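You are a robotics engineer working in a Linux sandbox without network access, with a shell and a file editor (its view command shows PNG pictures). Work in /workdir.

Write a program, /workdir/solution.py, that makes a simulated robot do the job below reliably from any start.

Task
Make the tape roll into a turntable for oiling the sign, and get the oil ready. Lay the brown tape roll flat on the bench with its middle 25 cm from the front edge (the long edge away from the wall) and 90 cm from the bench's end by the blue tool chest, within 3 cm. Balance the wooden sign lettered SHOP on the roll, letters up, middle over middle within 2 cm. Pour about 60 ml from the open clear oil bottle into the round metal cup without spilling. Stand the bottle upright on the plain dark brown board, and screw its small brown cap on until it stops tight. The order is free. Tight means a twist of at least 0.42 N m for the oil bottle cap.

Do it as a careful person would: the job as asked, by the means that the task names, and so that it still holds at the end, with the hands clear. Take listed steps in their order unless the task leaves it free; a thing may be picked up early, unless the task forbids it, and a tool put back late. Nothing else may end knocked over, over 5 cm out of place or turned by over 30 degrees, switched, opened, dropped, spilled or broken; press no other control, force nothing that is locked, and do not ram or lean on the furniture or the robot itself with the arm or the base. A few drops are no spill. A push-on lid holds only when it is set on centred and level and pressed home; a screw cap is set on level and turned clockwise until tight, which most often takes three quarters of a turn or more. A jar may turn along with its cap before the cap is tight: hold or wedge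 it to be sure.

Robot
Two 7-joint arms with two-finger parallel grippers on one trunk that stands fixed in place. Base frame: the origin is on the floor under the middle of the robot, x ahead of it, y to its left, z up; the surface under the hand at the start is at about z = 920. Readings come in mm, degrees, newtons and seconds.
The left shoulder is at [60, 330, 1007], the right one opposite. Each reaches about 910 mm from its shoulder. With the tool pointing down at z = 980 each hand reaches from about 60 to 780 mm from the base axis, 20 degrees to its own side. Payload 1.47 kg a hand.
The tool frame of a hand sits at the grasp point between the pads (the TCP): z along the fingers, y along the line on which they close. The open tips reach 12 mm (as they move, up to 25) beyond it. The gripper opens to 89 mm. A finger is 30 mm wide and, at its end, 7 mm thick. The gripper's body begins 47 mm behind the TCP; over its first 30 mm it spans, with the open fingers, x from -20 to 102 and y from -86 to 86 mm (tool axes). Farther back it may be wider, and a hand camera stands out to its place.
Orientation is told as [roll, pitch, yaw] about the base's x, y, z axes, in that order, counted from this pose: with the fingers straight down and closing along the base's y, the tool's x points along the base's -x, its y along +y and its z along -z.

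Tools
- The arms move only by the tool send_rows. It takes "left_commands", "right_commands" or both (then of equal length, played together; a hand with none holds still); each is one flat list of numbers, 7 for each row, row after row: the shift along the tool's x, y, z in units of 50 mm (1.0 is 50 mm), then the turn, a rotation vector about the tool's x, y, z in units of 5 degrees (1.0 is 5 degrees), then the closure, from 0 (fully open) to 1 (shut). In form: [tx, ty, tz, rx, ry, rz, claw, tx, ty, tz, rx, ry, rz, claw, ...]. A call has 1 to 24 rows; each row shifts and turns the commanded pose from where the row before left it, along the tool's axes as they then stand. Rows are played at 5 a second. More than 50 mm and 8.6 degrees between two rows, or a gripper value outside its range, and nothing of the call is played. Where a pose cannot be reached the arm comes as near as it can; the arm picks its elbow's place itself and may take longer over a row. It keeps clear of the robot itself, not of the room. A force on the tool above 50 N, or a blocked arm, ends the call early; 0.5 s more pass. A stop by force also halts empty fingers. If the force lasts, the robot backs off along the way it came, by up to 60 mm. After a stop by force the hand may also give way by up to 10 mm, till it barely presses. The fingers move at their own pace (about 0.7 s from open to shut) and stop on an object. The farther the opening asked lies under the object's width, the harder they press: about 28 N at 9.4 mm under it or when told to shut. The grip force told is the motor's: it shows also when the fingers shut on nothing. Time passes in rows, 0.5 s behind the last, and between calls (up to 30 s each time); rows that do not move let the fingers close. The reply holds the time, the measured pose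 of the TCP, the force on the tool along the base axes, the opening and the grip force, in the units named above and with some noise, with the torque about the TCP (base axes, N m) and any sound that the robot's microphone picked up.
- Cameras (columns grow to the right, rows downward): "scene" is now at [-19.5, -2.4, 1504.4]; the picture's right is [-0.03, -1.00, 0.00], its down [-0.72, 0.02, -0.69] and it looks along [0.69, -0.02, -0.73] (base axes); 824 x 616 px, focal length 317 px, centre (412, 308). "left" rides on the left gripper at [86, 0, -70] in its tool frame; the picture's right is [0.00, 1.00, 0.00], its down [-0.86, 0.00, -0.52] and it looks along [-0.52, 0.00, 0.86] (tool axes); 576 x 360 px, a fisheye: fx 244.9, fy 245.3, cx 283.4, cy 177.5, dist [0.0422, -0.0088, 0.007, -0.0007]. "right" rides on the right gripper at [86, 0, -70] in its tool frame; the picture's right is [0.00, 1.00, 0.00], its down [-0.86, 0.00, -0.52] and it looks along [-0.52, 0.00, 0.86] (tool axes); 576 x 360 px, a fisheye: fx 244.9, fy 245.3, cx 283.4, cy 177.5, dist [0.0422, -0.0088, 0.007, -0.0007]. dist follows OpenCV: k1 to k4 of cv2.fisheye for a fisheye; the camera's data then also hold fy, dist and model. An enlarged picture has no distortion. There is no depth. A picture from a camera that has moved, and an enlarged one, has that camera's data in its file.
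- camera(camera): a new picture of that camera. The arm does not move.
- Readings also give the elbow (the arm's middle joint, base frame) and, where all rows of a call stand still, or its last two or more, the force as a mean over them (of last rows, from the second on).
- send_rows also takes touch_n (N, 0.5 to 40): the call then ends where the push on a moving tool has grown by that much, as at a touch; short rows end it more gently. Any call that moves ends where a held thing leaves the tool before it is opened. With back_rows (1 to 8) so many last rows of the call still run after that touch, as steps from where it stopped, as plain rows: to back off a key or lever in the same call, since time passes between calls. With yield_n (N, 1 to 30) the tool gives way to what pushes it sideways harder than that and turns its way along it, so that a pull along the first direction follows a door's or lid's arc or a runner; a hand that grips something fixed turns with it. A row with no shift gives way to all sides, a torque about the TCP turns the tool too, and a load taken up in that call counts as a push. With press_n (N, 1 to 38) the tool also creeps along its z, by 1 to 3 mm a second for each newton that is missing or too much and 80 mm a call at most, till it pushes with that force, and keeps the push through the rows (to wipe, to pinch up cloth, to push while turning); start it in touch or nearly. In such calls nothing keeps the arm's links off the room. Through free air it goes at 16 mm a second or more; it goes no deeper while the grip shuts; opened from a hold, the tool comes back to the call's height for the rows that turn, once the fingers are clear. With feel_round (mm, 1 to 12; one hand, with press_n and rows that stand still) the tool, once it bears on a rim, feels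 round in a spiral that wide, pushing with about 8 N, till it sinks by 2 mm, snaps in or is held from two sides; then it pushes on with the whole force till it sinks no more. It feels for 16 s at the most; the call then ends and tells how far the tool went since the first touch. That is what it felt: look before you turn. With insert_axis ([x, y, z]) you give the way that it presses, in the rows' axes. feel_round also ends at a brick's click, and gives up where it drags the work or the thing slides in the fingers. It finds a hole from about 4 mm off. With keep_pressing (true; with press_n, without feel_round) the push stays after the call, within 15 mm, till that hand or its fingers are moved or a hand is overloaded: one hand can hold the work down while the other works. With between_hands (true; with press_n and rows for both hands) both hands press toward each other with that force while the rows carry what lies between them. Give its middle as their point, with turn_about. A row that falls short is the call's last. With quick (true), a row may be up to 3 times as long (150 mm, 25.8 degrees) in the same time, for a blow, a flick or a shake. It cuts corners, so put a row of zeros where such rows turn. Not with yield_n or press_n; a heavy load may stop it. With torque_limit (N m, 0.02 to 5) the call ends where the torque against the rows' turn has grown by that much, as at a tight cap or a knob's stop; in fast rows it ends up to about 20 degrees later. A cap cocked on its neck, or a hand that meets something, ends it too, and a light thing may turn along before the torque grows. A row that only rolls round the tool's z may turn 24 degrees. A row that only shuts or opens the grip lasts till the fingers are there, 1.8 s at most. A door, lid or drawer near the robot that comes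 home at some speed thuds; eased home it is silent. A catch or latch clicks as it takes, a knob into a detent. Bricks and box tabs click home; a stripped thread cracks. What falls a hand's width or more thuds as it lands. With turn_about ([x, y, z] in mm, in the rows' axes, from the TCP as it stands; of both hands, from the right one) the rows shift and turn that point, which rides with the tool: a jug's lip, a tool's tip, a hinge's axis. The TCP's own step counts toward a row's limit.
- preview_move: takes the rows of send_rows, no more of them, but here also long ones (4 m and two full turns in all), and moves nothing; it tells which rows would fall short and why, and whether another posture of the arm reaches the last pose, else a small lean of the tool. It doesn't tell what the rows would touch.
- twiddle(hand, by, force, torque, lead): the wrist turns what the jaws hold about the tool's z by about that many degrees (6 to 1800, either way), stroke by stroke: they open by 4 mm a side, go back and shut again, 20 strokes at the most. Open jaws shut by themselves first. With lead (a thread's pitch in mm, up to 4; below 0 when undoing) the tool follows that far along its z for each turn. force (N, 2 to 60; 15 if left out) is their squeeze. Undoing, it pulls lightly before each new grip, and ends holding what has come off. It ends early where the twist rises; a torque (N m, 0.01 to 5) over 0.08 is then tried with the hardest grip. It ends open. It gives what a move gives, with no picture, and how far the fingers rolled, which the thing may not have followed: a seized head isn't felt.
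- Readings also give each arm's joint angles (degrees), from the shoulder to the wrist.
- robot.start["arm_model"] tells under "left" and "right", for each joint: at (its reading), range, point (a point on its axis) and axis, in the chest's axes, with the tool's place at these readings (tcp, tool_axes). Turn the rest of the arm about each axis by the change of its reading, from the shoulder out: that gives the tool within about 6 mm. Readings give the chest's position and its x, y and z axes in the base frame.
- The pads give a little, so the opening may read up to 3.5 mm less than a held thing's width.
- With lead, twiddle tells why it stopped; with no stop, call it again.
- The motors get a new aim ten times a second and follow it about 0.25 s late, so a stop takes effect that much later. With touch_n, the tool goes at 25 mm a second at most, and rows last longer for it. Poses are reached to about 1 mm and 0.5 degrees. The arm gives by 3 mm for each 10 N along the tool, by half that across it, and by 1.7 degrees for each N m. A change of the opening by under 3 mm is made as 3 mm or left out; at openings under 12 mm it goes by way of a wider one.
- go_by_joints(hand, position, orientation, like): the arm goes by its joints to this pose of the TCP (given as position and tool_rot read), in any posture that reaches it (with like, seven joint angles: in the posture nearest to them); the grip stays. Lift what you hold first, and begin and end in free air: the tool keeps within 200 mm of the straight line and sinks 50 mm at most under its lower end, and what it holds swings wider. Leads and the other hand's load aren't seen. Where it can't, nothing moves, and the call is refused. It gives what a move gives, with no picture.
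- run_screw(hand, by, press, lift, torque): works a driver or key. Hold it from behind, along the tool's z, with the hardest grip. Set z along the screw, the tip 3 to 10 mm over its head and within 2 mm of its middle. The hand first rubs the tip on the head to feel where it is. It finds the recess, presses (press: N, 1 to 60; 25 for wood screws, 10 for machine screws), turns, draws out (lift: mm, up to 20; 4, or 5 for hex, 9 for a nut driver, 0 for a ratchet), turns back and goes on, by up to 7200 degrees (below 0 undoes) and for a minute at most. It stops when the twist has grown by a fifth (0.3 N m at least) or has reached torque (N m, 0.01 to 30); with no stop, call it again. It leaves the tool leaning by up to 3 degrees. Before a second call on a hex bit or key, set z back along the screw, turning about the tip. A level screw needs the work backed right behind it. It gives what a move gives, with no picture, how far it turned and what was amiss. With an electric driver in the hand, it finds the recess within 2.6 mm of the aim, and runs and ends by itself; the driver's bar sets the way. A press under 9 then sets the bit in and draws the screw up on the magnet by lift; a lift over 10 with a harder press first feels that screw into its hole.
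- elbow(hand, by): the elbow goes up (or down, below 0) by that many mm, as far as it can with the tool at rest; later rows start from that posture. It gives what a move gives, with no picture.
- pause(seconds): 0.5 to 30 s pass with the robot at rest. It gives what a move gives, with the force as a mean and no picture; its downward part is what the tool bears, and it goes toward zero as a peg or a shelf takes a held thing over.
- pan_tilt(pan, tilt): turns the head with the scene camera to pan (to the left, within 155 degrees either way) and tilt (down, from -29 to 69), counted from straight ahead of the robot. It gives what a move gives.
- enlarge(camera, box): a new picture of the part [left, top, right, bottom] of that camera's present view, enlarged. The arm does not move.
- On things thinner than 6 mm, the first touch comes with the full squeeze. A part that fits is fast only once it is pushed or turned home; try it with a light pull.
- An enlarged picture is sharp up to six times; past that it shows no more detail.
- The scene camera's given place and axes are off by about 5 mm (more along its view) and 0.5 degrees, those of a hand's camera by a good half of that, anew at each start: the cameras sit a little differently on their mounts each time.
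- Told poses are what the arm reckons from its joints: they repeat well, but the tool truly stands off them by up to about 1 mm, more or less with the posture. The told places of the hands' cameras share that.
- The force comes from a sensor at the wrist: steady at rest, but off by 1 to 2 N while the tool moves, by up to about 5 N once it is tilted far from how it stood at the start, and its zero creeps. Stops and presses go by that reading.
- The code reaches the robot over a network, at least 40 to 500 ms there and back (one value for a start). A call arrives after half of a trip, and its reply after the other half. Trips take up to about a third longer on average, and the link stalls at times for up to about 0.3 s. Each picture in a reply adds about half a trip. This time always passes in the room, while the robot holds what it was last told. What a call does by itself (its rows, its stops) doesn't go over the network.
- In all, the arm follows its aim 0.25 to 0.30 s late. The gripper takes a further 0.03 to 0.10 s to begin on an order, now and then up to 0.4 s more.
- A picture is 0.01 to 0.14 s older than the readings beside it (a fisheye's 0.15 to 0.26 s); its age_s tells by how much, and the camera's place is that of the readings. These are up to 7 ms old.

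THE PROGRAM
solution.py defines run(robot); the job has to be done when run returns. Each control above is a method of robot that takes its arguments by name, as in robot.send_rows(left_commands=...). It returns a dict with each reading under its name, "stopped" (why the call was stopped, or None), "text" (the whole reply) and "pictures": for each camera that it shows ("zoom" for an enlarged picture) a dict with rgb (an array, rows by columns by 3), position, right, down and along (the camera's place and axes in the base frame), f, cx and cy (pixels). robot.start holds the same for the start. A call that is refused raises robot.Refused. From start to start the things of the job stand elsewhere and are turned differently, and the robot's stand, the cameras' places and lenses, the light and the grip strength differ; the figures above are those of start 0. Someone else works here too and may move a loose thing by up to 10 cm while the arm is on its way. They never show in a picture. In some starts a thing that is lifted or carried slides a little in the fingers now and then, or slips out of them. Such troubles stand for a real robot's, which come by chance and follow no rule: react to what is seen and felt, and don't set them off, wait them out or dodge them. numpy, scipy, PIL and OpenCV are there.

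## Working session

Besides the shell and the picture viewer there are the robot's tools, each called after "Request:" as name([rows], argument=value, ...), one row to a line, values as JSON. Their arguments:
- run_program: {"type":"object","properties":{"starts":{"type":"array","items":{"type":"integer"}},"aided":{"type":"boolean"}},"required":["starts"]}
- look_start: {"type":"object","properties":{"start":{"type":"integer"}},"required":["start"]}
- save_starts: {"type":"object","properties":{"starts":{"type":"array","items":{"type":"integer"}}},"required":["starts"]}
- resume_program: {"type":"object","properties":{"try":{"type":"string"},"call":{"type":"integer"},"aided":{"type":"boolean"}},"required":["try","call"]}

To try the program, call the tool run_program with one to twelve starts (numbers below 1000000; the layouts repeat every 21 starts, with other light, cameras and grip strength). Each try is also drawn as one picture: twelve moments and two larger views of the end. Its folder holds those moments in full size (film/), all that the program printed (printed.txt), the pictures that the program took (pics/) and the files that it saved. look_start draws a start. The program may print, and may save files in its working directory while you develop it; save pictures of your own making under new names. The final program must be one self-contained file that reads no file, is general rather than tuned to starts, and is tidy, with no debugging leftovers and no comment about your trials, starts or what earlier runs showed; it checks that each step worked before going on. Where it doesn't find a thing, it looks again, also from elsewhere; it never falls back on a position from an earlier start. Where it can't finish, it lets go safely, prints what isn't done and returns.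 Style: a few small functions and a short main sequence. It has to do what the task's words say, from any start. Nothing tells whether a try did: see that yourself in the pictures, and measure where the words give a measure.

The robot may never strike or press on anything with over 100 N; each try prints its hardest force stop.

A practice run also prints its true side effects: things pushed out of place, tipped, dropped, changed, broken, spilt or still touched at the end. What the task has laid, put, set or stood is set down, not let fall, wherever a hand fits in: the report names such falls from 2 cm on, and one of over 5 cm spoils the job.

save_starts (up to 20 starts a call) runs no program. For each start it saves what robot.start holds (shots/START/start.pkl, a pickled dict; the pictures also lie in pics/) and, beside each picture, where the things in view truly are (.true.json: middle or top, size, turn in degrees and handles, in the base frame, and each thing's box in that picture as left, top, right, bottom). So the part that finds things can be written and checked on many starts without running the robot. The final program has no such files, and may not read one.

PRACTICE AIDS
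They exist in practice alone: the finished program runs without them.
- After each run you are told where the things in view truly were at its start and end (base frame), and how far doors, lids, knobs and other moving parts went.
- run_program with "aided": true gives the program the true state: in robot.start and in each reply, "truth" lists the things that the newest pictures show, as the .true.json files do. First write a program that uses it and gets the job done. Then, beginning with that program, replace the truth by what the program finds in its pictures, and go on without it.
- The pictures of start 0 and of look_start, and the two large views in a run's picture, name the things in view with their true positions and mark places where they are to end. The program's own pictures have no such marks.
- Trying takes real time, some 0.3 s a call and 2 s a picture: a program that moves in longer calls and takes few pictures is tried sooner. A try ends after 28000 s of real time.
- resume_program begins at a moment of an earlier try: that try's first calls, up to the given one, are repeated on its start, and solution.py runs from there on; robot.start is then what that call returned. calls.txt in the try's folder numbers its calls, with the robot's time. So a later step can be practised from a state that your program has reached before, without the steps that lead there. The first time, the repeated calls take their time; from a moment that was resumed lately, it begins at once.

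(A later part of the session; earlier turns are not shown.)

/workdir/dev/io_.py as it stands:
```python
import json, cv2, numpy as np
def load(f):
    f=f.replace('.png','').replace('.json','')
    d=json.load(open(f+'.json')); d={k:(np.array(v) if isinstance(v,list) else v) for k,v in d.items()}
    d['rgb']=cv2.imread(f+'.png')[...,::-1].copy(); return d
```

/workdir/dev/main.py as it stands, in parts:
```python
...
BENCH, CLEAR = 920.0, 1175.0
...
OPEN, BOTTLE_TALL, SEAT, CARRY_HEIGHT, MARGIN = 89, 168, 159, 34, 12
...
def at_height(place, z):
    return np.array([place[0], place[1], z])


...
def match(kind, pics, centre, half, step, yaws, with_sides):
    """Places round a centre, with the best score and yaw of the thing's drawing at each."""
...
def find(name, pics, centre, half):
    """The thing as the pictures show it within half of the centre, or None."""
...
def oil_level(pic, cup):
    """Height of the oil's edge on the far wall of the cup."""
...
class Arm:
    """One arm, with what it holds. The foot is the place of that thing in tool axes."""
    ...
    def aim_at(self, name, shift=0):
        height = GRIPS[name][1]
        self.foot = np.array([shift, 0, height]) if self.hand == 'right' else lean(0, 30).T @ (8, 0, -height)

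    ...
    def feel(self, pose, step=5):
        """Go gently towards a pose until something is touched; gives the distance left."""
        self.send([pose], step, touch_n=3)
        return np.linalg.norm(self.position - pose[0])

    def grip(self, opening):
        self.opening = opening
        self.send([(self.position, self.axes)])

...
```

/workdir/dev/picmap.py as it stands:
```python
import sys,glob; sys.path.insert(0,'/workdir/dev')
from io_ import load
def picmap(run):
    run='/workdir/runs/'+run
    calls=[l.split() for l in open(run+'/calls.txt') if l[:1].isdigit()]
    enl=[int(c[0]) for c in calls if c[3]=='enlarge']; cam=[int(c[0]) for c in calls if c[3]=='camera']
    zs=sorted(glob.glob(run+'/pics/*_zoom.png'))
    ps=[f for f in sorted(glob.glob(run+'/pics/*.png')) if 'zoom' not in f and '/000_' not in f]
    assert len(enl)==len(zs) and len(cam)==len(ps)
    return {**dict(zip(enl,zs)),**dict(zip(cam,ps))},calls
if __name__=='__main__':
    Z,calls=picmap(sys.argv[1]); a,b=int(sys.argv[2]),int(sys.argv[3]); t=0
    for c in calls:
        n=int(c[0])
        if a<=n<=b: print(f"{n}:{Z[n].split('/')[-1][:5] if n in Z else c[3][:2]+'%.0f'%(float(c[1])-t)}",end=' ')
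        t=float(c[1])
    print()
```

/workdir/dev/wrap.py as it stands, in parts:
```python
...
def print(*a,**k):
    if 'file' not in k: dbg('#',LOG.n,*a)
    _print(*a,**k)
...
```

View /tmp/m.png

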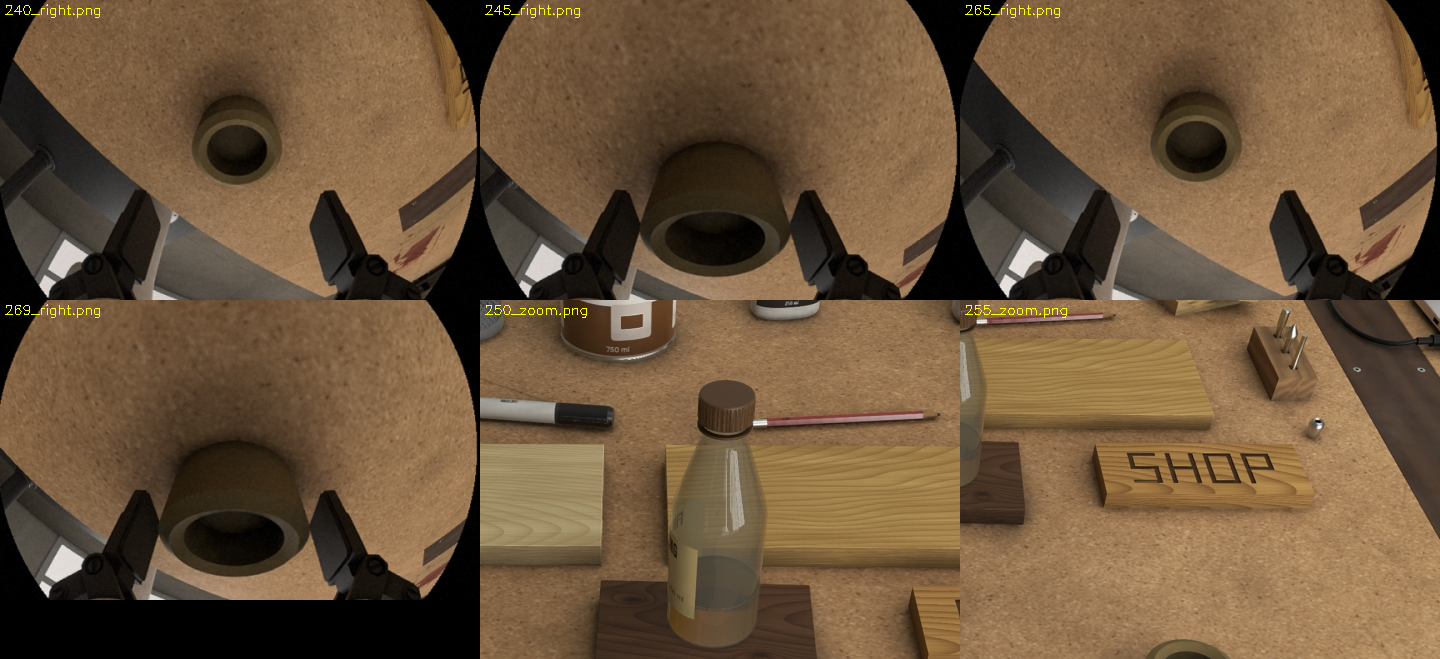

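```bash
cd /workdir; python - <<'E'
import re,glob,numpy as np,collections
S=collections.defaultdict(list)
for f in sorted(glob.glob('runs/0[123]*/debug.txt')):
    name=None
    for l in open(f):
        m=re.match(r'\s+F \d+ (\w+) hand',l)
        if m: name=m.group(1)
        m=re.match(r'\s+F \d+ refine \[(.*?)\] (\S+)',l)
        if m: S[name].append((np.hypot(*np.array(m.group(1).split(),float)[:2]),float(m.group(2))))
for n,v in S.items():
    v=np.array(v); near=v[v[:,0]<18]; print(n,len(near),'near',np.percentile(near[:,1],[0,5,25,50,100]).round(2),'far',v[v[:,0]>=18].round(2).tolist())
E
cat > /workdir/solution.py <<'E'
def show(r):
    print([l for l in r['text'].split('\n') if l.startswith(('time','right_p','right_tool','right_f','left_ft','stopp','the '))])
    print([ (t['name'],t.get('centre'),t.get('tilt')) for t in r.get('truth',[]) if 'bottle' in t['name']])
def run(robot):
    show(robot.start)
    show(robot.send_rows(right_commands=[0,0,0,0,0,0,0.38]))
    robot.camera(camera='right')
E
cd dev; python picmap.py 033_start79 36 215
```

```text
tape 158 near [0.04 0.21 0.26 0.3  0.51] far [[27.72, 0.06], [43.61, 0.12], [47.9, 0.17], [46.38, 0.18], [47.32, 0.17], [46.35, 0.17], [45.48, 0.16], [43.51, 0.18], [42.17, 0.18], [40.68, 0.19], [43.95, 0.05]]
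cap 134 near [0.23 0.25 0.31 0.36 0.57] far []
sign 107 near [0.16 0.22 0.31 0.38 0.54] far []
cup 7 near [0.26 0.26 0.29 0.32 0.35] far []
36:045_l 37:046_z 38:se2 39:049_l 40:se2 41:051_l 42:se2 43:053_l 44:se2 45:056_l 46:se2 47:058_l 48:se1 49:060_l 50:se3 51:063_z 52:064_z 53:se1 54:066_z 55:se1 56:068_z 57:se1 58:070_z 59:se1 60:072_z 61:se1 62:074_z 63:se1 64:077_z 65:se1 66:079_z 67:se1 68:081_z 69:se1 70:083_z 71:se1 72:085_z 73:se1 74:087_z 75:se1 76:090_z 77:se1 78:092_z 79:se1 80:094_z 81:se1 82:096_z 83:se1 84:098_z 85:se1 86:100_z 87:se1 88:103_z 89:se1 90:105_z 91:se1 92:107_z 93:se1 94:109_z 95:se1 96:111_z 97:se1 98:113_z 99:se1 100:115_z 101:se1 102:118_z 103:se1 104:120_z 105:se1 106:pa2 107:123_z 108:se3 109:se1 110:pa2 111:se4 112:se5 113:se1 114:se3 115:se1 116:go2 117:136_z 118:137_z 119:138_z 120:139_z 121:141_z 122:142_z 123:143_z 124:go5 125:se5 126:se2 127:148_z 128:se6 129:151_z 130:se5 131:153_z 132:se5 133:156_l 134:157_z 135:se2 136:159_l 137:se2 138:161_l 139:se2 140:163_l 141:se2 142:165_l 143:se3 144:168_z 145:169_z 146:se1 147:171_z 148:se1 149:173_z 150:se1 151:175_z 152:se1 153:177_z 154:se1 155:179_z 156:se1 157:181_z 158:se1 159:183_z 160:se1 161:185_z 162:se1 163:187_z 164:se1 165:189_z 166:se1 167:192_z 168:se1 169:194_z 170:se1 171:196_z 172:se1 173:198_z 174:se1 175:200_z 176:se1 177:202_z 178:se1 179:204_z 180:se1 181:206_z 182:se1 183:208_z 184:se1 185:210_z 186:se1 187:212_z 188:se1 189:214_z 190:se1 191:217_z 192:se1 193:219_z 194:se1 195:221_z 196:se1 197:223_z 198:se1 199:225_z 200:se1 201:227_z 202:se1 203:229_z 204:se1 205:231_z 206:se1 207:233_z 208:se1 209:235_z 210:se1 211:237_z 212:se1 213:239_z 214:se1 215:242_z 
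```

Request:
resume_program(try="033_start76", call=187, aided=true)

```text
start 76: the program ran to its end; ended at 257 s after 2 calls; force stops 0; side effects: oil bottle is still touched; picture: runs/035_start76/film.png
truly, at the start (base frame, mm): tape roll middle [506.0, -307.0, 937.0], turned 95.0 degrees; bench wing top top [820.0, 130.0, 920.0], turned -90.0 degrees; engraved shop sign middle [692.0, -372.0, 929.0], turned -90.0 degrees; finishing oil bottle middle [573.0, -19.0, 1004.0], turned -164.0 degrees; oil cup middle [480.0, 390.0, 950.0], turned -129.0 degrees; walnut blank middle [753.0, -25.0, 929.0], turned 88.0 degrees; oil bottle cap middle [450.0, -60.0, 928.0], turned -90.0 degrees
truly, at the end (base frame, mm): tape roll middle [506.0, -307.0, 937.0], turned 95.0 degrees; bench wing top top [820.0, 130.0, 920.0], turned -90.0 degrees; engraved shop sign middle [692.0, -372.0, 929.0], turned -90.0 degrees; finishing oil bottle middle [440.0, 39.0, 1004.0], turned 173.0 degrees; oil cup middle [480.0, 390.0, 950.0], turned -129.0 degrees; walnut blank middle [753.0, -25.0, 929.0], turned 88.0 degrees; oil bottle cap middle [441.0, 39.0, 1087.0], turned 144.0 degrees; sanding block middle [685.0, 255.0, 935.0], turned -18.0 degrees; sponge middle [675.0, 365.0, 936.0]
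['time: 255.3', 'left_ft_force: [4.0, -1.1, 0.1]', 'right_position: [441.6, 37.9, 1103.5]', 'right_tool_rot: [0.5, 0.2, -45.9]', 'right_ft_force: [-2.0, 2.3, 6.3]', 'right_finger_gap: 33.6', 'the right tool went since the first touch: [2.2, -0.3, 0.1]']
[('finishing oil bottle', [442.0, 39.0, 1004.0], 0), ('oil bottle cap', [442.0, 39.0, 1087.0], 0)]
['time: 257.0', 'left_ft_force: [-0.1, -0.2, 0.0]', 'right_position: [441.9, 38.1, 1103.6]', 'right_tool_rot: [0.2, 0.1, -45.9]', 'right_ft_force: [-0.1, 0.2, -0.3]', 'right_finger_gap: 55.6']
[('finishing oil bottle', [440.0, 39.0, 1004.0], 0), ('oil bottle cap', [441.0, 39.0, 1087.0], 0)]
```

```bash
cd /workdir; cat dev/main.py > solution.py; cat >> /workdir/solution.py <<'E'
def show(r):
    print([l for l in r['text'].split('\n') if l.startswith(('time','right_p','right_tool','right_f','left_ft','stopp','the '))])
def run(robot):
    arm=Arm(robot,'right'); arm.grip(55); show(arm.reply); arm.aim_at('cap')
    pose=arm.pose(at_height(arm.place, BENCH + SEAT), arm.yaw); print(pose[0])
    print(arm.feel(pose)); show(arm.reply)
    print(arm.feel(pose)); show(arm.reply)
E
cd dev; python - <<'E'
from main import *; from io_ import load
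import glob
fs=[f for f in sorted(glob.glob('/workdir/runs/033_start79/pics/*_zoom.png')) if 63<=int(f.split('/')[-1][:3])<=123 or 168<=int(f.split('/')[-1][:3])<=275]
cup=find('cup',[load(fs[0])],np.array([324,76,920.]),120).place; print(cup)
out=[]
for f in fs:
    try: out.append('%s:%.1f'%(f.split('/')[-1][:3],oil_level(load(f),cup)))
    except Trouble: out.append(f.split('/')[-1][:3]+':--')
print(' '.join(out))
E
```

```text
[330.32662421  79.90385227 920.        ]
063:23.7 064:23.5 066:23.5 068:23.4 070:23.6 072:23.6 074:23.5 077:23.6 079:23.6 081:23.5 083:23.7 085:23.6 087:23.6 090:23.5 092:23.5 094:23.6 096:23.5 098:24.8 100:26.0 103:26.8 105:27.2 107:27.9 109:29.0 111:30.3 113:31.2 115:31.9 118:32.2 120:33.0 123:31.9 168:32.1 169:32.0 171:32.0 173:32.0 175:32.0 177:32.0 179:32.0 181:32.0 183:31.9 185:32.0 187:31.9 189:32.0 192:32.0 194:32.2 196:32.0 198:31.9 200:32.0 202:32.0 204:32.0 206:32.0 208:32.0 210:32.0 212:31.9 214:32.0 217:32.0 219:32.0 221:32.0 223:31.9 225:31.9 227:31.9 229:31.9 231:32.0 233:31.9 235:31.9 237:32.2 239:32.0 242:32.0 244:32.0 246:31.9 248:32.0 250:32.0 252:32.0 254:32.0 256:32.2 258:32.0 260:32.0 262:32.0 264:32.0 267:32.0 269:32.0 271:32.0 273:32.0 275:32.0
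```

Request:
resume_program(try="033_start76", call=187, aided=true)

```text
start 76: the program ran to its end; ended at 259 s after 3 calls; force stops 0; side effects: oil bottle is still touched; picture: runs/036_start76/film.png
truly, at the start (base frame, mm): tape roll middle [506.0, -307.0, 937.0], turned 95.0 degrees; bench wing top top [820.0, 130.0, 920.0], turned -90.0 degrees; engraved shop sign middle [692.0, -372.0, 929.0], turned -90.0 degrees; finishing oil bottle middle [573.0, -19.0, 1004.0], turned -164.0 degrees; oil cup middle [480.0, 390.0, 950.0], turned -129.0 degrees; walnut blank middle [753.0, -25.0, 929.0], turned 88.0 degrees; oil bottle cap middle [450.0, -60.0, 928.0], turned -90.0 degrees
truly, at the end (base frame, mm): tape roll middle [506.0, -307.0, 937.0], turned 95.0 degrees; bench wing top top [820.0, 130.0, 920.0], turned -90.0 degrees; engraved shop sign middle [692.0, -372.0, 929.0], turned -90.0 degrees; finishing oil bottle middle [440.0, 39.0, 1004.0], turned 173.0 degrees; oil cup middle [480.0, 390.0, 950.0], turned -129.0 degrees; walnut blank middle [753.0, -25.0, 929.0], turned 88.0 degrees; oil bottle cap middle [441.0, 39.0, 1087.0], turned 144.0 degrees; sanding block middle [685.0, 255.0, 935.0], turned -18.0 degrees; sponge middle [675.0, 365.0, 936.0]
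['time: 257.0', 'left_ft_force: [-0.1, -0.2, 0.0]', 'right_position: [441.9, 38.1, 1103.6]', 'right_tool_rot: [0.2, 0.1, -45.9]', 'right_ft_force: [-0.1, 0.2, -0.3]', 'right_finger_gap: 54.4']
[ 441.93359563   38.19574624 1105.        ]
5.520087299482387
['time: 257.8', 'left_ft_force: [-0.1, -0.2, 0.1]', 'right_position: [443.8, 35.6, 1100.5]', 'right_tool_rot: [-0.1, -0.2, -46.4]', 'right_ft_force: [0.4, 0.1, -0.2]', 'right_finger_gap: 54.4']
0.31669545016089934
['time: 258.9', 'left_ft_force: [0.1, -0.3, 0.0]', 'right_position: [441.9, 38.1, 1104.7]', 'right_tool_rot: [0.2, 0.1, -45.9]', 'right_ft_force: [0.4, 0.1, -0.4]', 'right_finger_gap: 54.4']
```

```bash
cd /workdir; ls; ls dev; wc -l dev/main.py; cat dev/ed.py; cat dev/wrap.py
```

```text
dev
pics
runs
shots
solution.py
start0
aided.py
aik.py
base.py
cal1.py
cal2.py
capstat.py
col.py
collect.py
ds.py
ed.py
exp_slide.py
inject.py
inject2.py
inject3.py
io_.py
lay.py
leandata.py
main.py
main_014.py
main_019.py
main_022.py
main_033.py
mont.py
nom.py
picmap.py
pourdata.py
rect.py
show.sh
t1.py
t3.py
t4.py
t5.py
t6.py
t7.py
t8.py
t_neck.py
tc.py
tc2.py
tl.py
tl2.py
tl3.py
tv.py
tv2.py
vis.py
vol.py
wrap.py
1023 dev/main.py
s=open('/workdir/dev/main.py').read()
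def rep(a,b):
    global s
    assert s.count(a)>=1,a
    s=s.replace(a,b)
def between(a,b,new):
    global s
    i=s.index(a); j=s.index(b,i); s=s[:i]+new+s[j:]
def save():
    open('/workdir/dev/main.py','w').write(s)
    open('/workdir/solution.py','w').write(s+open('/workdir/dev/wrap.py').read())
    compile(s,'main','exec')

# ---------------- development wrapper ----------------
import pickle, time as _time, traceback
_NAMES={'tape':'tape roll','sign':'engraved shop sign','bottle':'finishing oil bottle','capped bottle':'finishing oil bottle','cup':'oil cup','board':'walnut blank','cap':'oil bottle cap'}
_f=None
def dbg(*a):
    global _f
    if _f is None: _f=open('debug.txt','w')
    with np.printoptions(precision=1,suppress=True,linewidth=250): print(*a,file=_f,flush=True)
class Log:
    def __init__(s,robot): s.robot=robot; s.start=robot.start; s.Refused=robot.Refused; s.truth={}; s.n=0; s.t=0; s.note(robot.start,'start',{})
    def note(s,r,name,kw):
        for t in r.get('truth',[]):
            o=s.truth.get(t['name']); s.truth[t['name']]=t
            if o and 'centre' in t and np.linalg.norm(np.subtract(o['centre'],t['centre']))>1.5: dbg('      T',t['name'],t['centre'],t.get('yaw'),t.get('tilt'))
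        extra=[l for l in r['text'].split('\n') if not l.startswith(('left_','right_','time','chest','head','left joints','right joints','the enl','stops so','taken')) and 'times; it has' not in l]
        h=kw.get('hand') or ('left' if 'left_commands' in kw else 'right' if 'right_commands' in kw else None)
        if h: dbg('   ',s.n,name[:4],h[0],r['time'],*[str(r.get(h+'_'+k)).replace(', ',' ') for k in('position','tool_rot','ft_force','finger_gap')],np.round(r[h+'_joint angles']).astype(int),'e',int(r[h+'_elbow'][2]),extra or '')
        elif extra: dbg('   ',s.n,name,extra)
    def __getattr__(s,name):
        def f(**kw):
            s.n+=1
            try: r=getattr(s.robot,name)(**kw)
            except s.Refused as e: dbg('   ',s.n,name,'REFUSED',e,kw); raise
            s.note(r,name,kw); return r
        return f
_run,_find,_level,_print=run,find,oil_level,print
def find(name,pics,centre,half):
    t0=_time.process_time(); k=KINDS[name]; f=_find(name,pics,centre,half); t=LOG.truth.get(_NAMES[name])
    dbg('  F',LOG.n,name,'hand' if pics[0].get('model') else 'head',*((f.place,f.yaw,'%.2f'%f.score,f.tilt if f.tilt.any() else '') if f else ('NONE',centre)),*(('err',f.place[:2]-t['centre'][:2]) if f and t else ()),'%.1fs'%(_time.process_time()-t0))
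    return f
_refine=refine
def refine(kind,pics,rough,half,spin):
    f=_refine(kind,pics,rough,half,spin)
    if half in(40,50,100): dbg('  F',LOG.n,'refine',f.place-rough.place,'%.2f'%f.score)
    return f
_bb=bottle_bands; _ref=[]
def bottle_bands(pic,place,yaw):
    b=_bb(pic,place,yaw)
    if JOB.bands is not None:
        sc=cv2.matchTemplate(b,JOB.bands[42:],cv2.TM_CCORR_NORMED)[::-1].ravel(); t=LOG.truth.get('finishing oil bottle')
        dbg('  F',LOG.n,'sunk',sc.argmax(),'%.2f'%sc.max(),'at0 %.2f'%sc[:10].max(),'far %.2f'%sc[10:].max(),'true',t and round(place[2]+84-t['centre'][2]),'df %.1f'%(JOB.left.read('ft_force')[2]-JOB.unloaded))
    return b
def oil_level(pic,cup):
    l=_level(pic,cup); dbg('  level',LOG.n,'%.2f'%l); return l
def print(*a,**k):
    if 'file' not in k: dbg('#',LOG.n,*a)
    _print(*a,**k)
_mb=measure_bench
def measure_bench(job):
    global JOB; JOB=job
    _mb(job); top=LOG.truth.get('bench wing top'); dbg('goal',job.goal,job.front,top and job.goal[:2]-top['top'][:2]+(235,270))
def run(robot):
    global LOG
    LOG=Log.__new__(Log); LOG.__init__(robot)
    try: _run(LOG)
    except Exception: dbg(traceback.format_exc()); raise
```

```bash
cd /workdir; sed -n 1,420p dev/main.py
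```

```text
"""Make the tape roll a turntable for the sign, and get the oil ready.

The left hand holds the bottle from the side; the right hand takes cap, tape and sign from above.
Lengths are in mm, angles in degrees. The place of a thing is the middle of its underside.
"""
import re
from collections import namedtuple

import cv2
import numpy as np
from scipy.ndimage import gaussian_filter1d, maximum_filter1d
from scipy.optimize import least_squares
from scipy.spatial.transform import Rotation
from scipy.stats import siegelslopes

BENCH, CLEAR = 920.0, 1175.0
UP = np.array([0.0, 0.0, 1.0])
DOWNWARD = np.diag([-1.0, 1.0, -1.0])
SHOULDER = {'left': np.array([60, 330, 1007]), 'right': np.array([60, -330, 1007])}
WORK_MIDDLE, WORK_HALF = np.array([540.0, -50.0, BENCH]), (310, 570)
FROM_FRONT, FROM_END = 250, 900
DOSE, CUP_ML_PER_MM, CAP_TORQUE = 60, 6.05, 0.55
OPEN, BOTTLE_TALL, SEAT, CARRY_HEIGHT, MARGIN = 89, 168, 159, 34, 12
ATTEMPTS = 6
# Where each hand looks down on the bench from: x, y and yaw
VIEWPOINTS = {'right': ((480, -250, -200), (500, -50, -20)), 'left': ((550, 200, -90), (520, 100, 90))}


class Trouble(Exception):
    """A step did not go as it should."""


def require(condition, complaint):
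    if not condition:
        raise Trouble(complaint)


# Geometry

def unit(angle):
    angle = np.radians(angle)
    return np.stack([np.cos(angle), np.sin(angle), 0 * angle], -1)


def polar(vector):
    return np.hypot(vector[0], vector[1]), np.degrees(np.arctan2(vector[1], vector[0]))


def apart(a, b):
    return polar(a - b)[0]


def at_height(place, z):
    return np.array([place[0], place[1], z])


def turned(vector):
    return Rotation.from_rotvec(vector, degrees=True).as_matrix()


def lean(yaw, pitch):
    """Tool axes with the fingers pointing along yaw, pitch below the level; the camera trails."""
    return turned(yaw * UP) @ turned([0, pitch - 90, 0]) @ DOWNWARD


def spare_reach(hand, position, fingers):
    """How much farther an arm could stretch with its tool at a position and its fingers along a direction."""
    offset = position - SHOULDER[hand]
    return 650 - np.hypot(fingers @ offset - 247, np.linalg.norm(np.cross(fingers, offset), axis=-1) - 76)


def from_above(position, yaw):
    """Right tool axes that point down, leaning outward only as far as the arm's length demands."""
    bearing = polar(position - SHOULDER['right'])[1]
    leans = turned(np.outer(np.arange(0, 45, 0.5), unit(bearing - 90)))
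    return leans[np.argmax(spare_reach('right', position, -leans @ UP) > MARGIN)] @ lean(yaw, 90)


def hand_outline(gap):
    """Points on the fingers, links, camera and wrist, in tool axes."""
    y = gap / 2
    corners = [(15, y + 8, 15), (15, y + 14, -12), (12, y + 28, -32), (12, 0.6 * y + 59, -55), (25, 50, -50)]
    corners += [(x, y, z) for x, y in ((55, 0), (40, 40), (0, 55)) for z in (-95, -140, -190, -240)]
    camera = [(45, 12, -55), (75, 16, -50), (102, 16, -67), (90, 16, -90)]
    half = np.array(corners + [(-x, y, z) for x, y, z in corners] + camera)
    return np.vstack([half, half * [1, -1, 1]])


# The things: outlines are distances to a shape, negative inside; tones are relative to the bench

def disc(u, v, radius):
    return np.hypot(u, v) - radius


def box(u, v, half_length, half_width):
    return np.maximum(abs(u) - half_length, abs(v) - half_width)


def letters(u, v):
    strokes = {-54: ('top', 'mid', 'foot', 'upper left', 'lower right'), -18: ('left', 'right', 'mid'),
               18: ('left', 'right', 'top', 'foot'), 54: ('left', 'top', 'mid', 'upper right')}
    bars = {'top': (0, 20, 11, 0), 'mid': (0, 0, 11, 0), 'foot': (0, -20, 11, 0), 'left': (-11, 0, 0, 20),
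            'right': (11, 0, 0, 20), 'upper left': (-11, 10, 0, 10), 'upper right': (11, 10, 0, 10),
            'lower right': (11, -10, 0, 10)}
    return np.min([box(u - middle - a, v - b, w, h) for middle, names in strokes.items()
                   for a, b, w, h in map(bars.get, names)], 0) - 2.2


def bottle(u, v, h):
    return disc(u, v, np.interp(h, (96, 149, 152), (31, 14, 17)))


# top: height of the face that is matched; turns: after how many degrees it looks the same;
# sure: the least score that counts as seen; marks: what is drawn on that face
Kind = namedtuple('Kind', 'top tall radius turns sure outline side_tone marks')
KINDS = {
    'cup': Kind(60, 68, 52, 1, 0.3, lambda u, v, h: disc(u, v, 42 + h / 6.3), (-0.1, 0, -0.03),
                [(lambda u, v: disc(u, v, 51.5), (-0.7, -0.22, -0.15))]),
    'cap': Kind(16, 16, 17, 1, 0.33, lambda u, v, h: disc(u, v, 17), (-1, 0.1, 0.1),
                [(lambda u, v: disc(u, v, 17), (-0.72, 0.03, -0.03))]),
    'tape': Kind(35, 35, 36, 1, 0.25, lambda u, v, h: disc(u, v, 36), (-0.7, -0.03, 0.07),
                 [(lambda u, v: disc(u, v, 35), (-0.45, -0.06, 0.07)),
                  (lambda u, v: disc(u, v, 23), (-1.25, -0.07, 0.03))]),
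    'board': Kind(18, 18, 90, 180, 0.3, lambda u, v, h: box(u, v, 75, 50), (-0.75, 0.07, -0.07),
                  [(lambda u, v: box(u, v, 75, 50), (-0.7, 0.07, -0.07))]),
    'sign': Kind(18, 18, 102, 360, 0.24, lambda u, v, h: box(u, v, 95, 37.5), (-0.3, 0.08, 0.18),
                 [(lambda u, v: box(u, v, 95, 37.5), (-0.12, 0.04, 0.17)), (letters, (-0.85, 0.1, 0.1))]),
    'bottle': Kind(153, BOTTLE_TALL, 17, 1, 0.19, bottle, (-0.3, -0.06, -0.12),
                   [(lambda u, v: abs(disc(u, v, 15.1)) - 1.9, (-0.7, 0, -0.08))]),
    'capped bottle': Kind(172, 172, 17, 1, 0.19, bottle, (-0.3, -0.06, -0.12),
                          [(lambda u, v: disc(u, v, 17), (-0.55, 0, -0.11))]),
    'left hand': Kind(0, 300, 0, 0, 0, lambda u, v, h: box(u + 160 + 1.7 * (h - 140).clip(0), v, 160, 88), None, None),
}
# Opening before the grip, height of the grasp point, and the width that the fingers then feel
GRIPS = {'cap': (55, 26, 33.5), 'tape': (OPEN, 28, 70), 'sign': (OPEN, 21, 75),
         'bottle': (OPEN, 78, 60.5), 'capped bottle': (OPEN, 78, 60.5)}
# The left hand's way to the bottle: how far behind and above its grasp
APPROACH = ((90, 215), (67, 52), (22, 12), (0, 0))
Thing = namedtuple('Thing', 'place yaw score tilt', defaults=(0, 0, np.zeros(3)))


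def gaps(points, name, thing):
    """How far points lie beside a thing, and how far above it."""
    kind, offset = KINDS[name], points - thing.place
    height = offset[..., 2]
    beside = kind.outline(offset @ unit(thing.yaw), offset @ unit(thing.yaw + 90), np.minimum(height, kind.tall))
    return beside, height - kind.tall


def room(points, things):
    """Least distance from a set of points (the last but one axis) to the things."""
    return np.min([np.maximum(*gaps(points, *item)).min(-1) for item in things.items()], 0)


def lift_over(points, things):
    """How far a set of points has to rise to pass over the things."""
    pairs = [gaps(points, *item) for item in things.items()]
    return np.max([np.where(beside < MARGIN, MARGIN - above, 0).max(-1) for beside, above in pairs], 0)


def body(name, thing, heights=(0,)):
    """Points that fill a thing at some heights over its underside."""
    points = np.vstack([grid((0, 0, height), (96, 54), 6).reshape(-1, 3) for height in heights])
    points = points[KINDS[name].outline(*points.T) < 2]
    return thing.place + points @ (turned(thing.tilt) @ turned(thing.yaw * UP)).T


# Seeing: a picture is turned into a top view, and a drawing of the thing is matched to it

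def grid(centre, half, step):
    x, y = (np.arange(-(h // step), h // step + 1) * step for h in np.broadcast_to(half, 2))
    return np.stack(np.broadcast_arrays(centre[0] + x[:, None], centre[1] + y, centre[2]), -1)


def project(pic, points):
    x, y, z = ((points - pic['position']) @ pic[axis] for axis in ('right', 'down', 'along'))
    scale = 1 / np.maximum(z, 1e-3)
    if pic.get('model') == 'fisheye':
        radius = np.hypot(x, y) + 1e-9
        angle = np.arctan2(radius, z)
        scale = angle * np.polyval([*pic['dist'][::-1], 1], angle ** 2) / radius
    return np.stack([pic['cx'] + pic['f'] * x * scale, pic['cy'] + pic.get('fy', pic['f']) * y * scale], -1)


def swung(pic, pivot, turn):
    """The picture as if its camera had been turned about a pivot."""
    matrix = turned(turn)
    axes = {axis: matrix @ pic[axis] for axis in ('right', 'down', 'along')}
    return dict(pic, position=pivot + matrix @ (pic['position'] - pivot), **axes)


def remounted(pic, error):
    """The picture with its camera turned and shifted by the two halves of an error."""
    return dict(swung(pic, pic['position'], error[:3]), position=pic['position'] + error[3:])


def mounting_error(pic, seen, true):
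    """The likeliest error of a camera that sees points in one place which truly are in another."""
    def misfit(error):
        pixels = project(remounted(pic, error), true) - project(pic, seen)
        return np.append(pixels, error / (0.5, 0.5, 0.5, 8, 8, 8))

    return least_squares(misfit, np.zeros(6), loss='soft_l1', f_scale=2).x


def covered(pic, things, outlines=()):
    """The picture without the parts that some things, and other convex outlines, take up."""
    rgb = np.float32(pic['rgb'])
    bodies = [body(name, thing, np.linspace(0, KINDS[name].tall, 6)) for name, thing in things.items()]
    for points in [*bodies, *outlines]:
        cv2.fillConvexPoly(rgb, cv2.convexHull(np.int32(project(pic, points))), (np.nan,) * 3)
    return dict(pic, rgb=rgb)


def tones(rgb):
    """Lightness, red against green, and green against blue, on a log scale."""
    return np.log(rgb + np.float32(4)) @ np.float32([[1 / 3, 1, 0], [1 / 3, -1, 1], [1 / 3, 0, -1]])


def sample(pics, points, step=0):
    """Tones at a grid of points, relative to the bench's own; NaN where no picture shows them."""
    view = np.full(points.shape, np.nan, np.float32)
    for pic in pics:
        everything = tones(pic['rgb'][::4, ::4])
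        wooden = (everything[..., 1] > 0.1) & (everything[..., 2] > 0.17)
        bench = np.median(everything[wooden], 0) if wooden.any() else np.median(everything, (0, 1))
        pixel = np.linalg.norm(points.mean((0, 1)) - pic['position']) / pic['f']
        rgb = cv2.GaussianBlur(np.float32(pic['rgb']), (0, 0), max(0.3, 0.4 * step / pixel))
        where = np.float32(project(pic, points).clip(-9, 9999))
        seen = tones(cv2.remap(rgb, where, None, cv2.INTER_LINEAR, borderValue=(np.nan,) * 3)) - bench
        view = np.where(np.isnan(view), seen, view)
    return view


def edges(view, step):
    """Edge strength and direction; the angle is doubled, so dark-to-light equals light-to-dark."""
    view = cv2.GaussianBlur(view * np.float32([1, 2, 2]), (0, 0), max(0.7, 0.6 / step))
    along_x, along_y = np.nan_to_num(np.gradient(view, step, axis=(0, 1)))
    slope = along_x + 1j * along_y
    return (slope ** 2).sum(-1) / ((abs(slope) ** 2).sum(-1) + 0.05 ** 2)


def likeness(view, tone):
    return np.nan_to_num(1 / (1 + (((view - tone) / (0.4, 0.1, 0.16)) ** 2).sum(-1) / 2))


def correlate(image, kernel):
    return cv2.matchTemplate(np.float32(image), np.float32(kernel), cv2.TM_CCORR)


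def draw(kind, yaw, cells, step, eye):
    """Masks and tones of a thing in the plane of its top, with its sides if an eye is given."""
    points = grid((0, 0, 0), (cells + 0.6) * step, step / 2)
    axes = np.stack([unit(yaw), unit(yaw + 90)], 1)
    labels = np.full(points.shape[:2], -1)
    if eye is not None:
        for height in np.linspace(0, kind.top, 16):
            lower = (points + (points - eye) * (kind.top - height) / eye[2]) @ axes
            labels[kind.outline(lower[..., 0], lower[..., 1], height) < 0] = 0
    for label, (shape, _) in enumerate(kind.marks, 1):
        labels[shape(points @ axes[:, 0], points @ axes[:, 1]) < 0] = label
    palette = [kind.side_tone] + [tone for _, tone in kind.marks]
    return [(cv2.resize(np.float32(labels == label), (2 * cells + 1,) * 2, interpolation=cv2.INTER_AREA), tone)
            for label, tone in enumerate(palette) if (labels == label).any()]


def match(kind, pics, centre, half, step, yaws, with_sides):
    """Places round a centre, with the best score and yaw of the thing's drawing at each."""
    top = centre + kind.top * UP
    eye = pics[0]['position'] - top
    sides = kind.top * (0.1 + polar(eye)[0] / (eye[2] + kind.top)) if with_sides else 0
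    cells = int((kind.radius + sides + 5) / step)
    view = sample(pics, grid(top, (np.floor_divide(half, step) + cells + 0.5) * step, step), step)
    seen, shown, scores = edges(view, step), ~np.isnan(view[..., 0]), []

    def extent(drawing):
        return np.maximum(correlate(shown, drawing), 0.6 * drawing.sum())

    for yaw in yaws:
        faces = draw(kind, yaw, cells, step, eye if with_sides else None)
        drawn = edges(sum(mask[..., None] * np.float32(tone) for mask, tone in faces), step)
        outline = (correlate(seen.real, drawn.real) + correlate(seen.imag, drawn.imag)) / extent(abs(drawn))
        colour = np.mean([correlate(likeness(view, tone), mask) / extent(mask) for mask, tone in faces], 0)
        scores.append(outline * colour)
    return grid(centre, half, step).reshape(-1, 3), np.max(scores, 0).ravel(), yaws[np.argmax(scores, 0).ravel()]


def refine(kind, pics, rough, half, spin):
    """The best fit of the whole thing near a rough pose."""
    pics = [swung(pic, rough.place, -rough.tilt) for pic in pics]
    yaws = rough.yaw + np.linspace(-spin, spin, 7 if kind.turns > 1 else 1)
    places, scores, yaws = match(kind, pics, rough.place, half, np.clip(kind.radius / 50, 0.7, 1.5), yaws, True)
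    best = scores.argmax()
    weights = (scores - scores[best] + 0.02).clip(0) * (np.linalg.norm(places - places[best], axis=1) < 4)
    place = rough.place + turned(rough.tilt) @ (np.average(places, 0, weights) - rough.place)
    return Thing(place, yaws[best], scores[best], rough.tilt)


def leanings(sign):
    """The ways a sign may rest on another thing: level, or with one edge on the bench."""
    yield sign._replace(place=at_height(sign.place, BENCH))
    yield sign._replace(place=at_height(sign.place, BENCH + KINDS['tape'].tall))
    for axis, half, angles in ((90, 95, (6, 11, 16, 21)), (0, 37.5, (14, 24, 34))):
        for angle in np.concatenate([angles, np.negative(angles)]):
            place = at_height(sign.place, BENCH + half * np.sin(np.radians(abs(angle))))
            yield sign._replace(place=place, tilt=angle * unit(sign.yaw + axis))


def merit(fit):
    """A leaning pose has to fit clearly better than a level one."""
    return fit.score - 0.07 * fit.tilt.any()


def find(name, pics, centre, half):
    """The thing as the pictures show it within half of the centre, or None."""
    kind = KINDS[name]
    step = np.clip(kind.radius / 25, 1.25, 2.5)
    places, scores, yaws = match(kind, pics, centre, half, step, np.arange(0, kind.turns, 6), False)
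    fits = []
    for _ in range(6 if kind.radius < 30 else 3):
        peak = scores.argmax()
        scores[np.linalg.norm(places - places[peak], axis=1) < 20] = -1
        fits.append(refine(kind, pics, Thing(places[peak], yaws[peak]), kind.radius / 5 + 3, 4.5))
    for count in (3, 1):
        fits.sort(key=merit, reverse=True)
        if name == 'sign' and 0.1 < fits[0].score < 0.33:
            fits += [refine(kind, pics, pose, 60, 7.5) for fit in fits[:count] for pose in leanings(fit)]
    best = max(fits, key=merit)
    return best if best.score > kind.sure else None


def edge_points(pic, points):
    """In each row of a grid that leads from the floor onto the bench, the point where the bench begins."""
    view = sample([pic], points, 2)
    wooden = likeness(view * (0.3, 1, 1), (0, 0, 0))
    rise = gaussian_filter1d(np.where(np.isnan(view[..., 0]), np.nan, wooden), 2, axis=1, order=1)
    rise = np.nan_to_num(rise)
    return np.array([row[r.argmax()] for row, r in zip(points, rise) if r.max() > 0.06]).reshape(-1, 3)


def oil_level(pic, cup):
    """Height of the oil's edge on the far wall of the cup."""
    heights = np.arange(8, 52, 0.1)
    around = unit(polar(cup - pic['position'])[1] + np.linspace(-60, 60, 90))
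    wall = cup + around * (39.8 + heights[:, None, None] / 6.3) + heights[:, None, None] * UP
    rise = 10 * gaussian_filter1d(sample([pic], wall) @ (1, 0, -1), 6, axis=0, order=1)
    edge = np.nan_to_num(rise).clip(-0.1, 0.4).mean(1)
    require(edge.max() > 0.085, 'the oil in the cup cannot be seen')
    return np.average(heights, weights=(edge - 0.7 * edge.max()).clip(0) * (abs(heights - heights[edge.argmax()]) < 2))


def bottle_bands(pic, place, yaw):
    """The level edges on the bottle's near side, mm by mm from 45 under its base."""
    wall = place + 31 * unit(yaw + 180 + np.linspace(-55, 55, 24)) + np.arange(-45, 100)[:, None, None] * UP
    rise = gaussian_filter1d(sample([pic], wall) * (1, 2, 2), 1.5, axis=0, order=1)
    return np.float32(np.nan_to_num(rise).clip(-0.05, 0.05))


class Arm:
    """One arm, with what it holds. The foot is the place of that thing in tool axes."""

    def __init__(self, robot, hand):
        self.robot, self.hand, self.reply = robot, hand, robot.start
        self.opening, self.held, self.load, self.foot = OPEN, None, None, np.zeros(3)

    def read(self, key):
        return np.array(self.reply[f'{self.hand}_{key}'], float)

    @property
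    def position(self):
        return self.read('position')

    @property
    def axes(self):
        return Rotation.from_euler('xyz', self.read('tool_rot'), degrees=True).as_matrix() @ DOWNWARD

    @property
    def place(self):
        return self.position + self.axes @ self.foot

    @property
    def yaw(self):
        """The tool's turn about the upright, counted so that it never jumps within the wrist's range."""
        bearing = self.polar(self.position)[1] + (0 if self.hand == 'right' else 120)
        return bearing - (bearing - polar(self.axes[:, 1])[1] + 90) % 360

    def polar(self, place):
        return polar(place - SHOULDER[self.hand])

    def aim_at(self, name, shift=0):
        height = GRIPS[name][1]
        self.foot = np.array([shift, 0, height]) if self.hand == 'right' else lean(0, 30).T @ (8, 0, -height)

    def pose(self, place, yaw):
        """Position and axes of the tool that put the foot at this place."""
        axes = lean(yaw, 30) if self.hand == 'left' else from_above(place + self.foot[2] * UP, yaw)
        return place - axes @ self.foot, axes

    def approach(self, place, yaw):
        """The left hand's poses on its way down to the bottle."""
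        return [self.pose(place - back * unit(yaw) + up * UP, yaw) for back, up in APPROACH]

    def points(self, place, yaw, opening):
        position, axes = self.pose(place, yaw)
        outline = np.vstack([hand_outline(opening), self.load]) if self.held else hand_outline(opening)
        return position + outline @ axes.T

    def swept(self, place, yaw):
        """Points that the open hand passes on the last of its way to a place, or on the first of its way back."""
        stages = np.array(APPROACH[1:])
        stages = np.vstack([stages, (stages[1:] + stages[:-1]) / 2]) if self.hand == 'left' else stages[-1:]
        return np.vstack([self.points(place - back * unit(yaw) + up * UP, yaw, OPEN) for back, up in stages])

    def send(self, poses, step=30, **options):
        """Go through the poses in straight lines; gives why the arm was stopped, or None."""
        rows, position, axes = [], self.position, self.axes
        for goal, goal_axes in poses:
            turn = Rotation.from_matrix(axes.T @ goal_axes).as_rotvec(degrees=True)
            count = int(max(np.linalg.norm(goal - position) / step, np.linalg.norm(turn) / 8)) + 1
            for _ in range(count):
```

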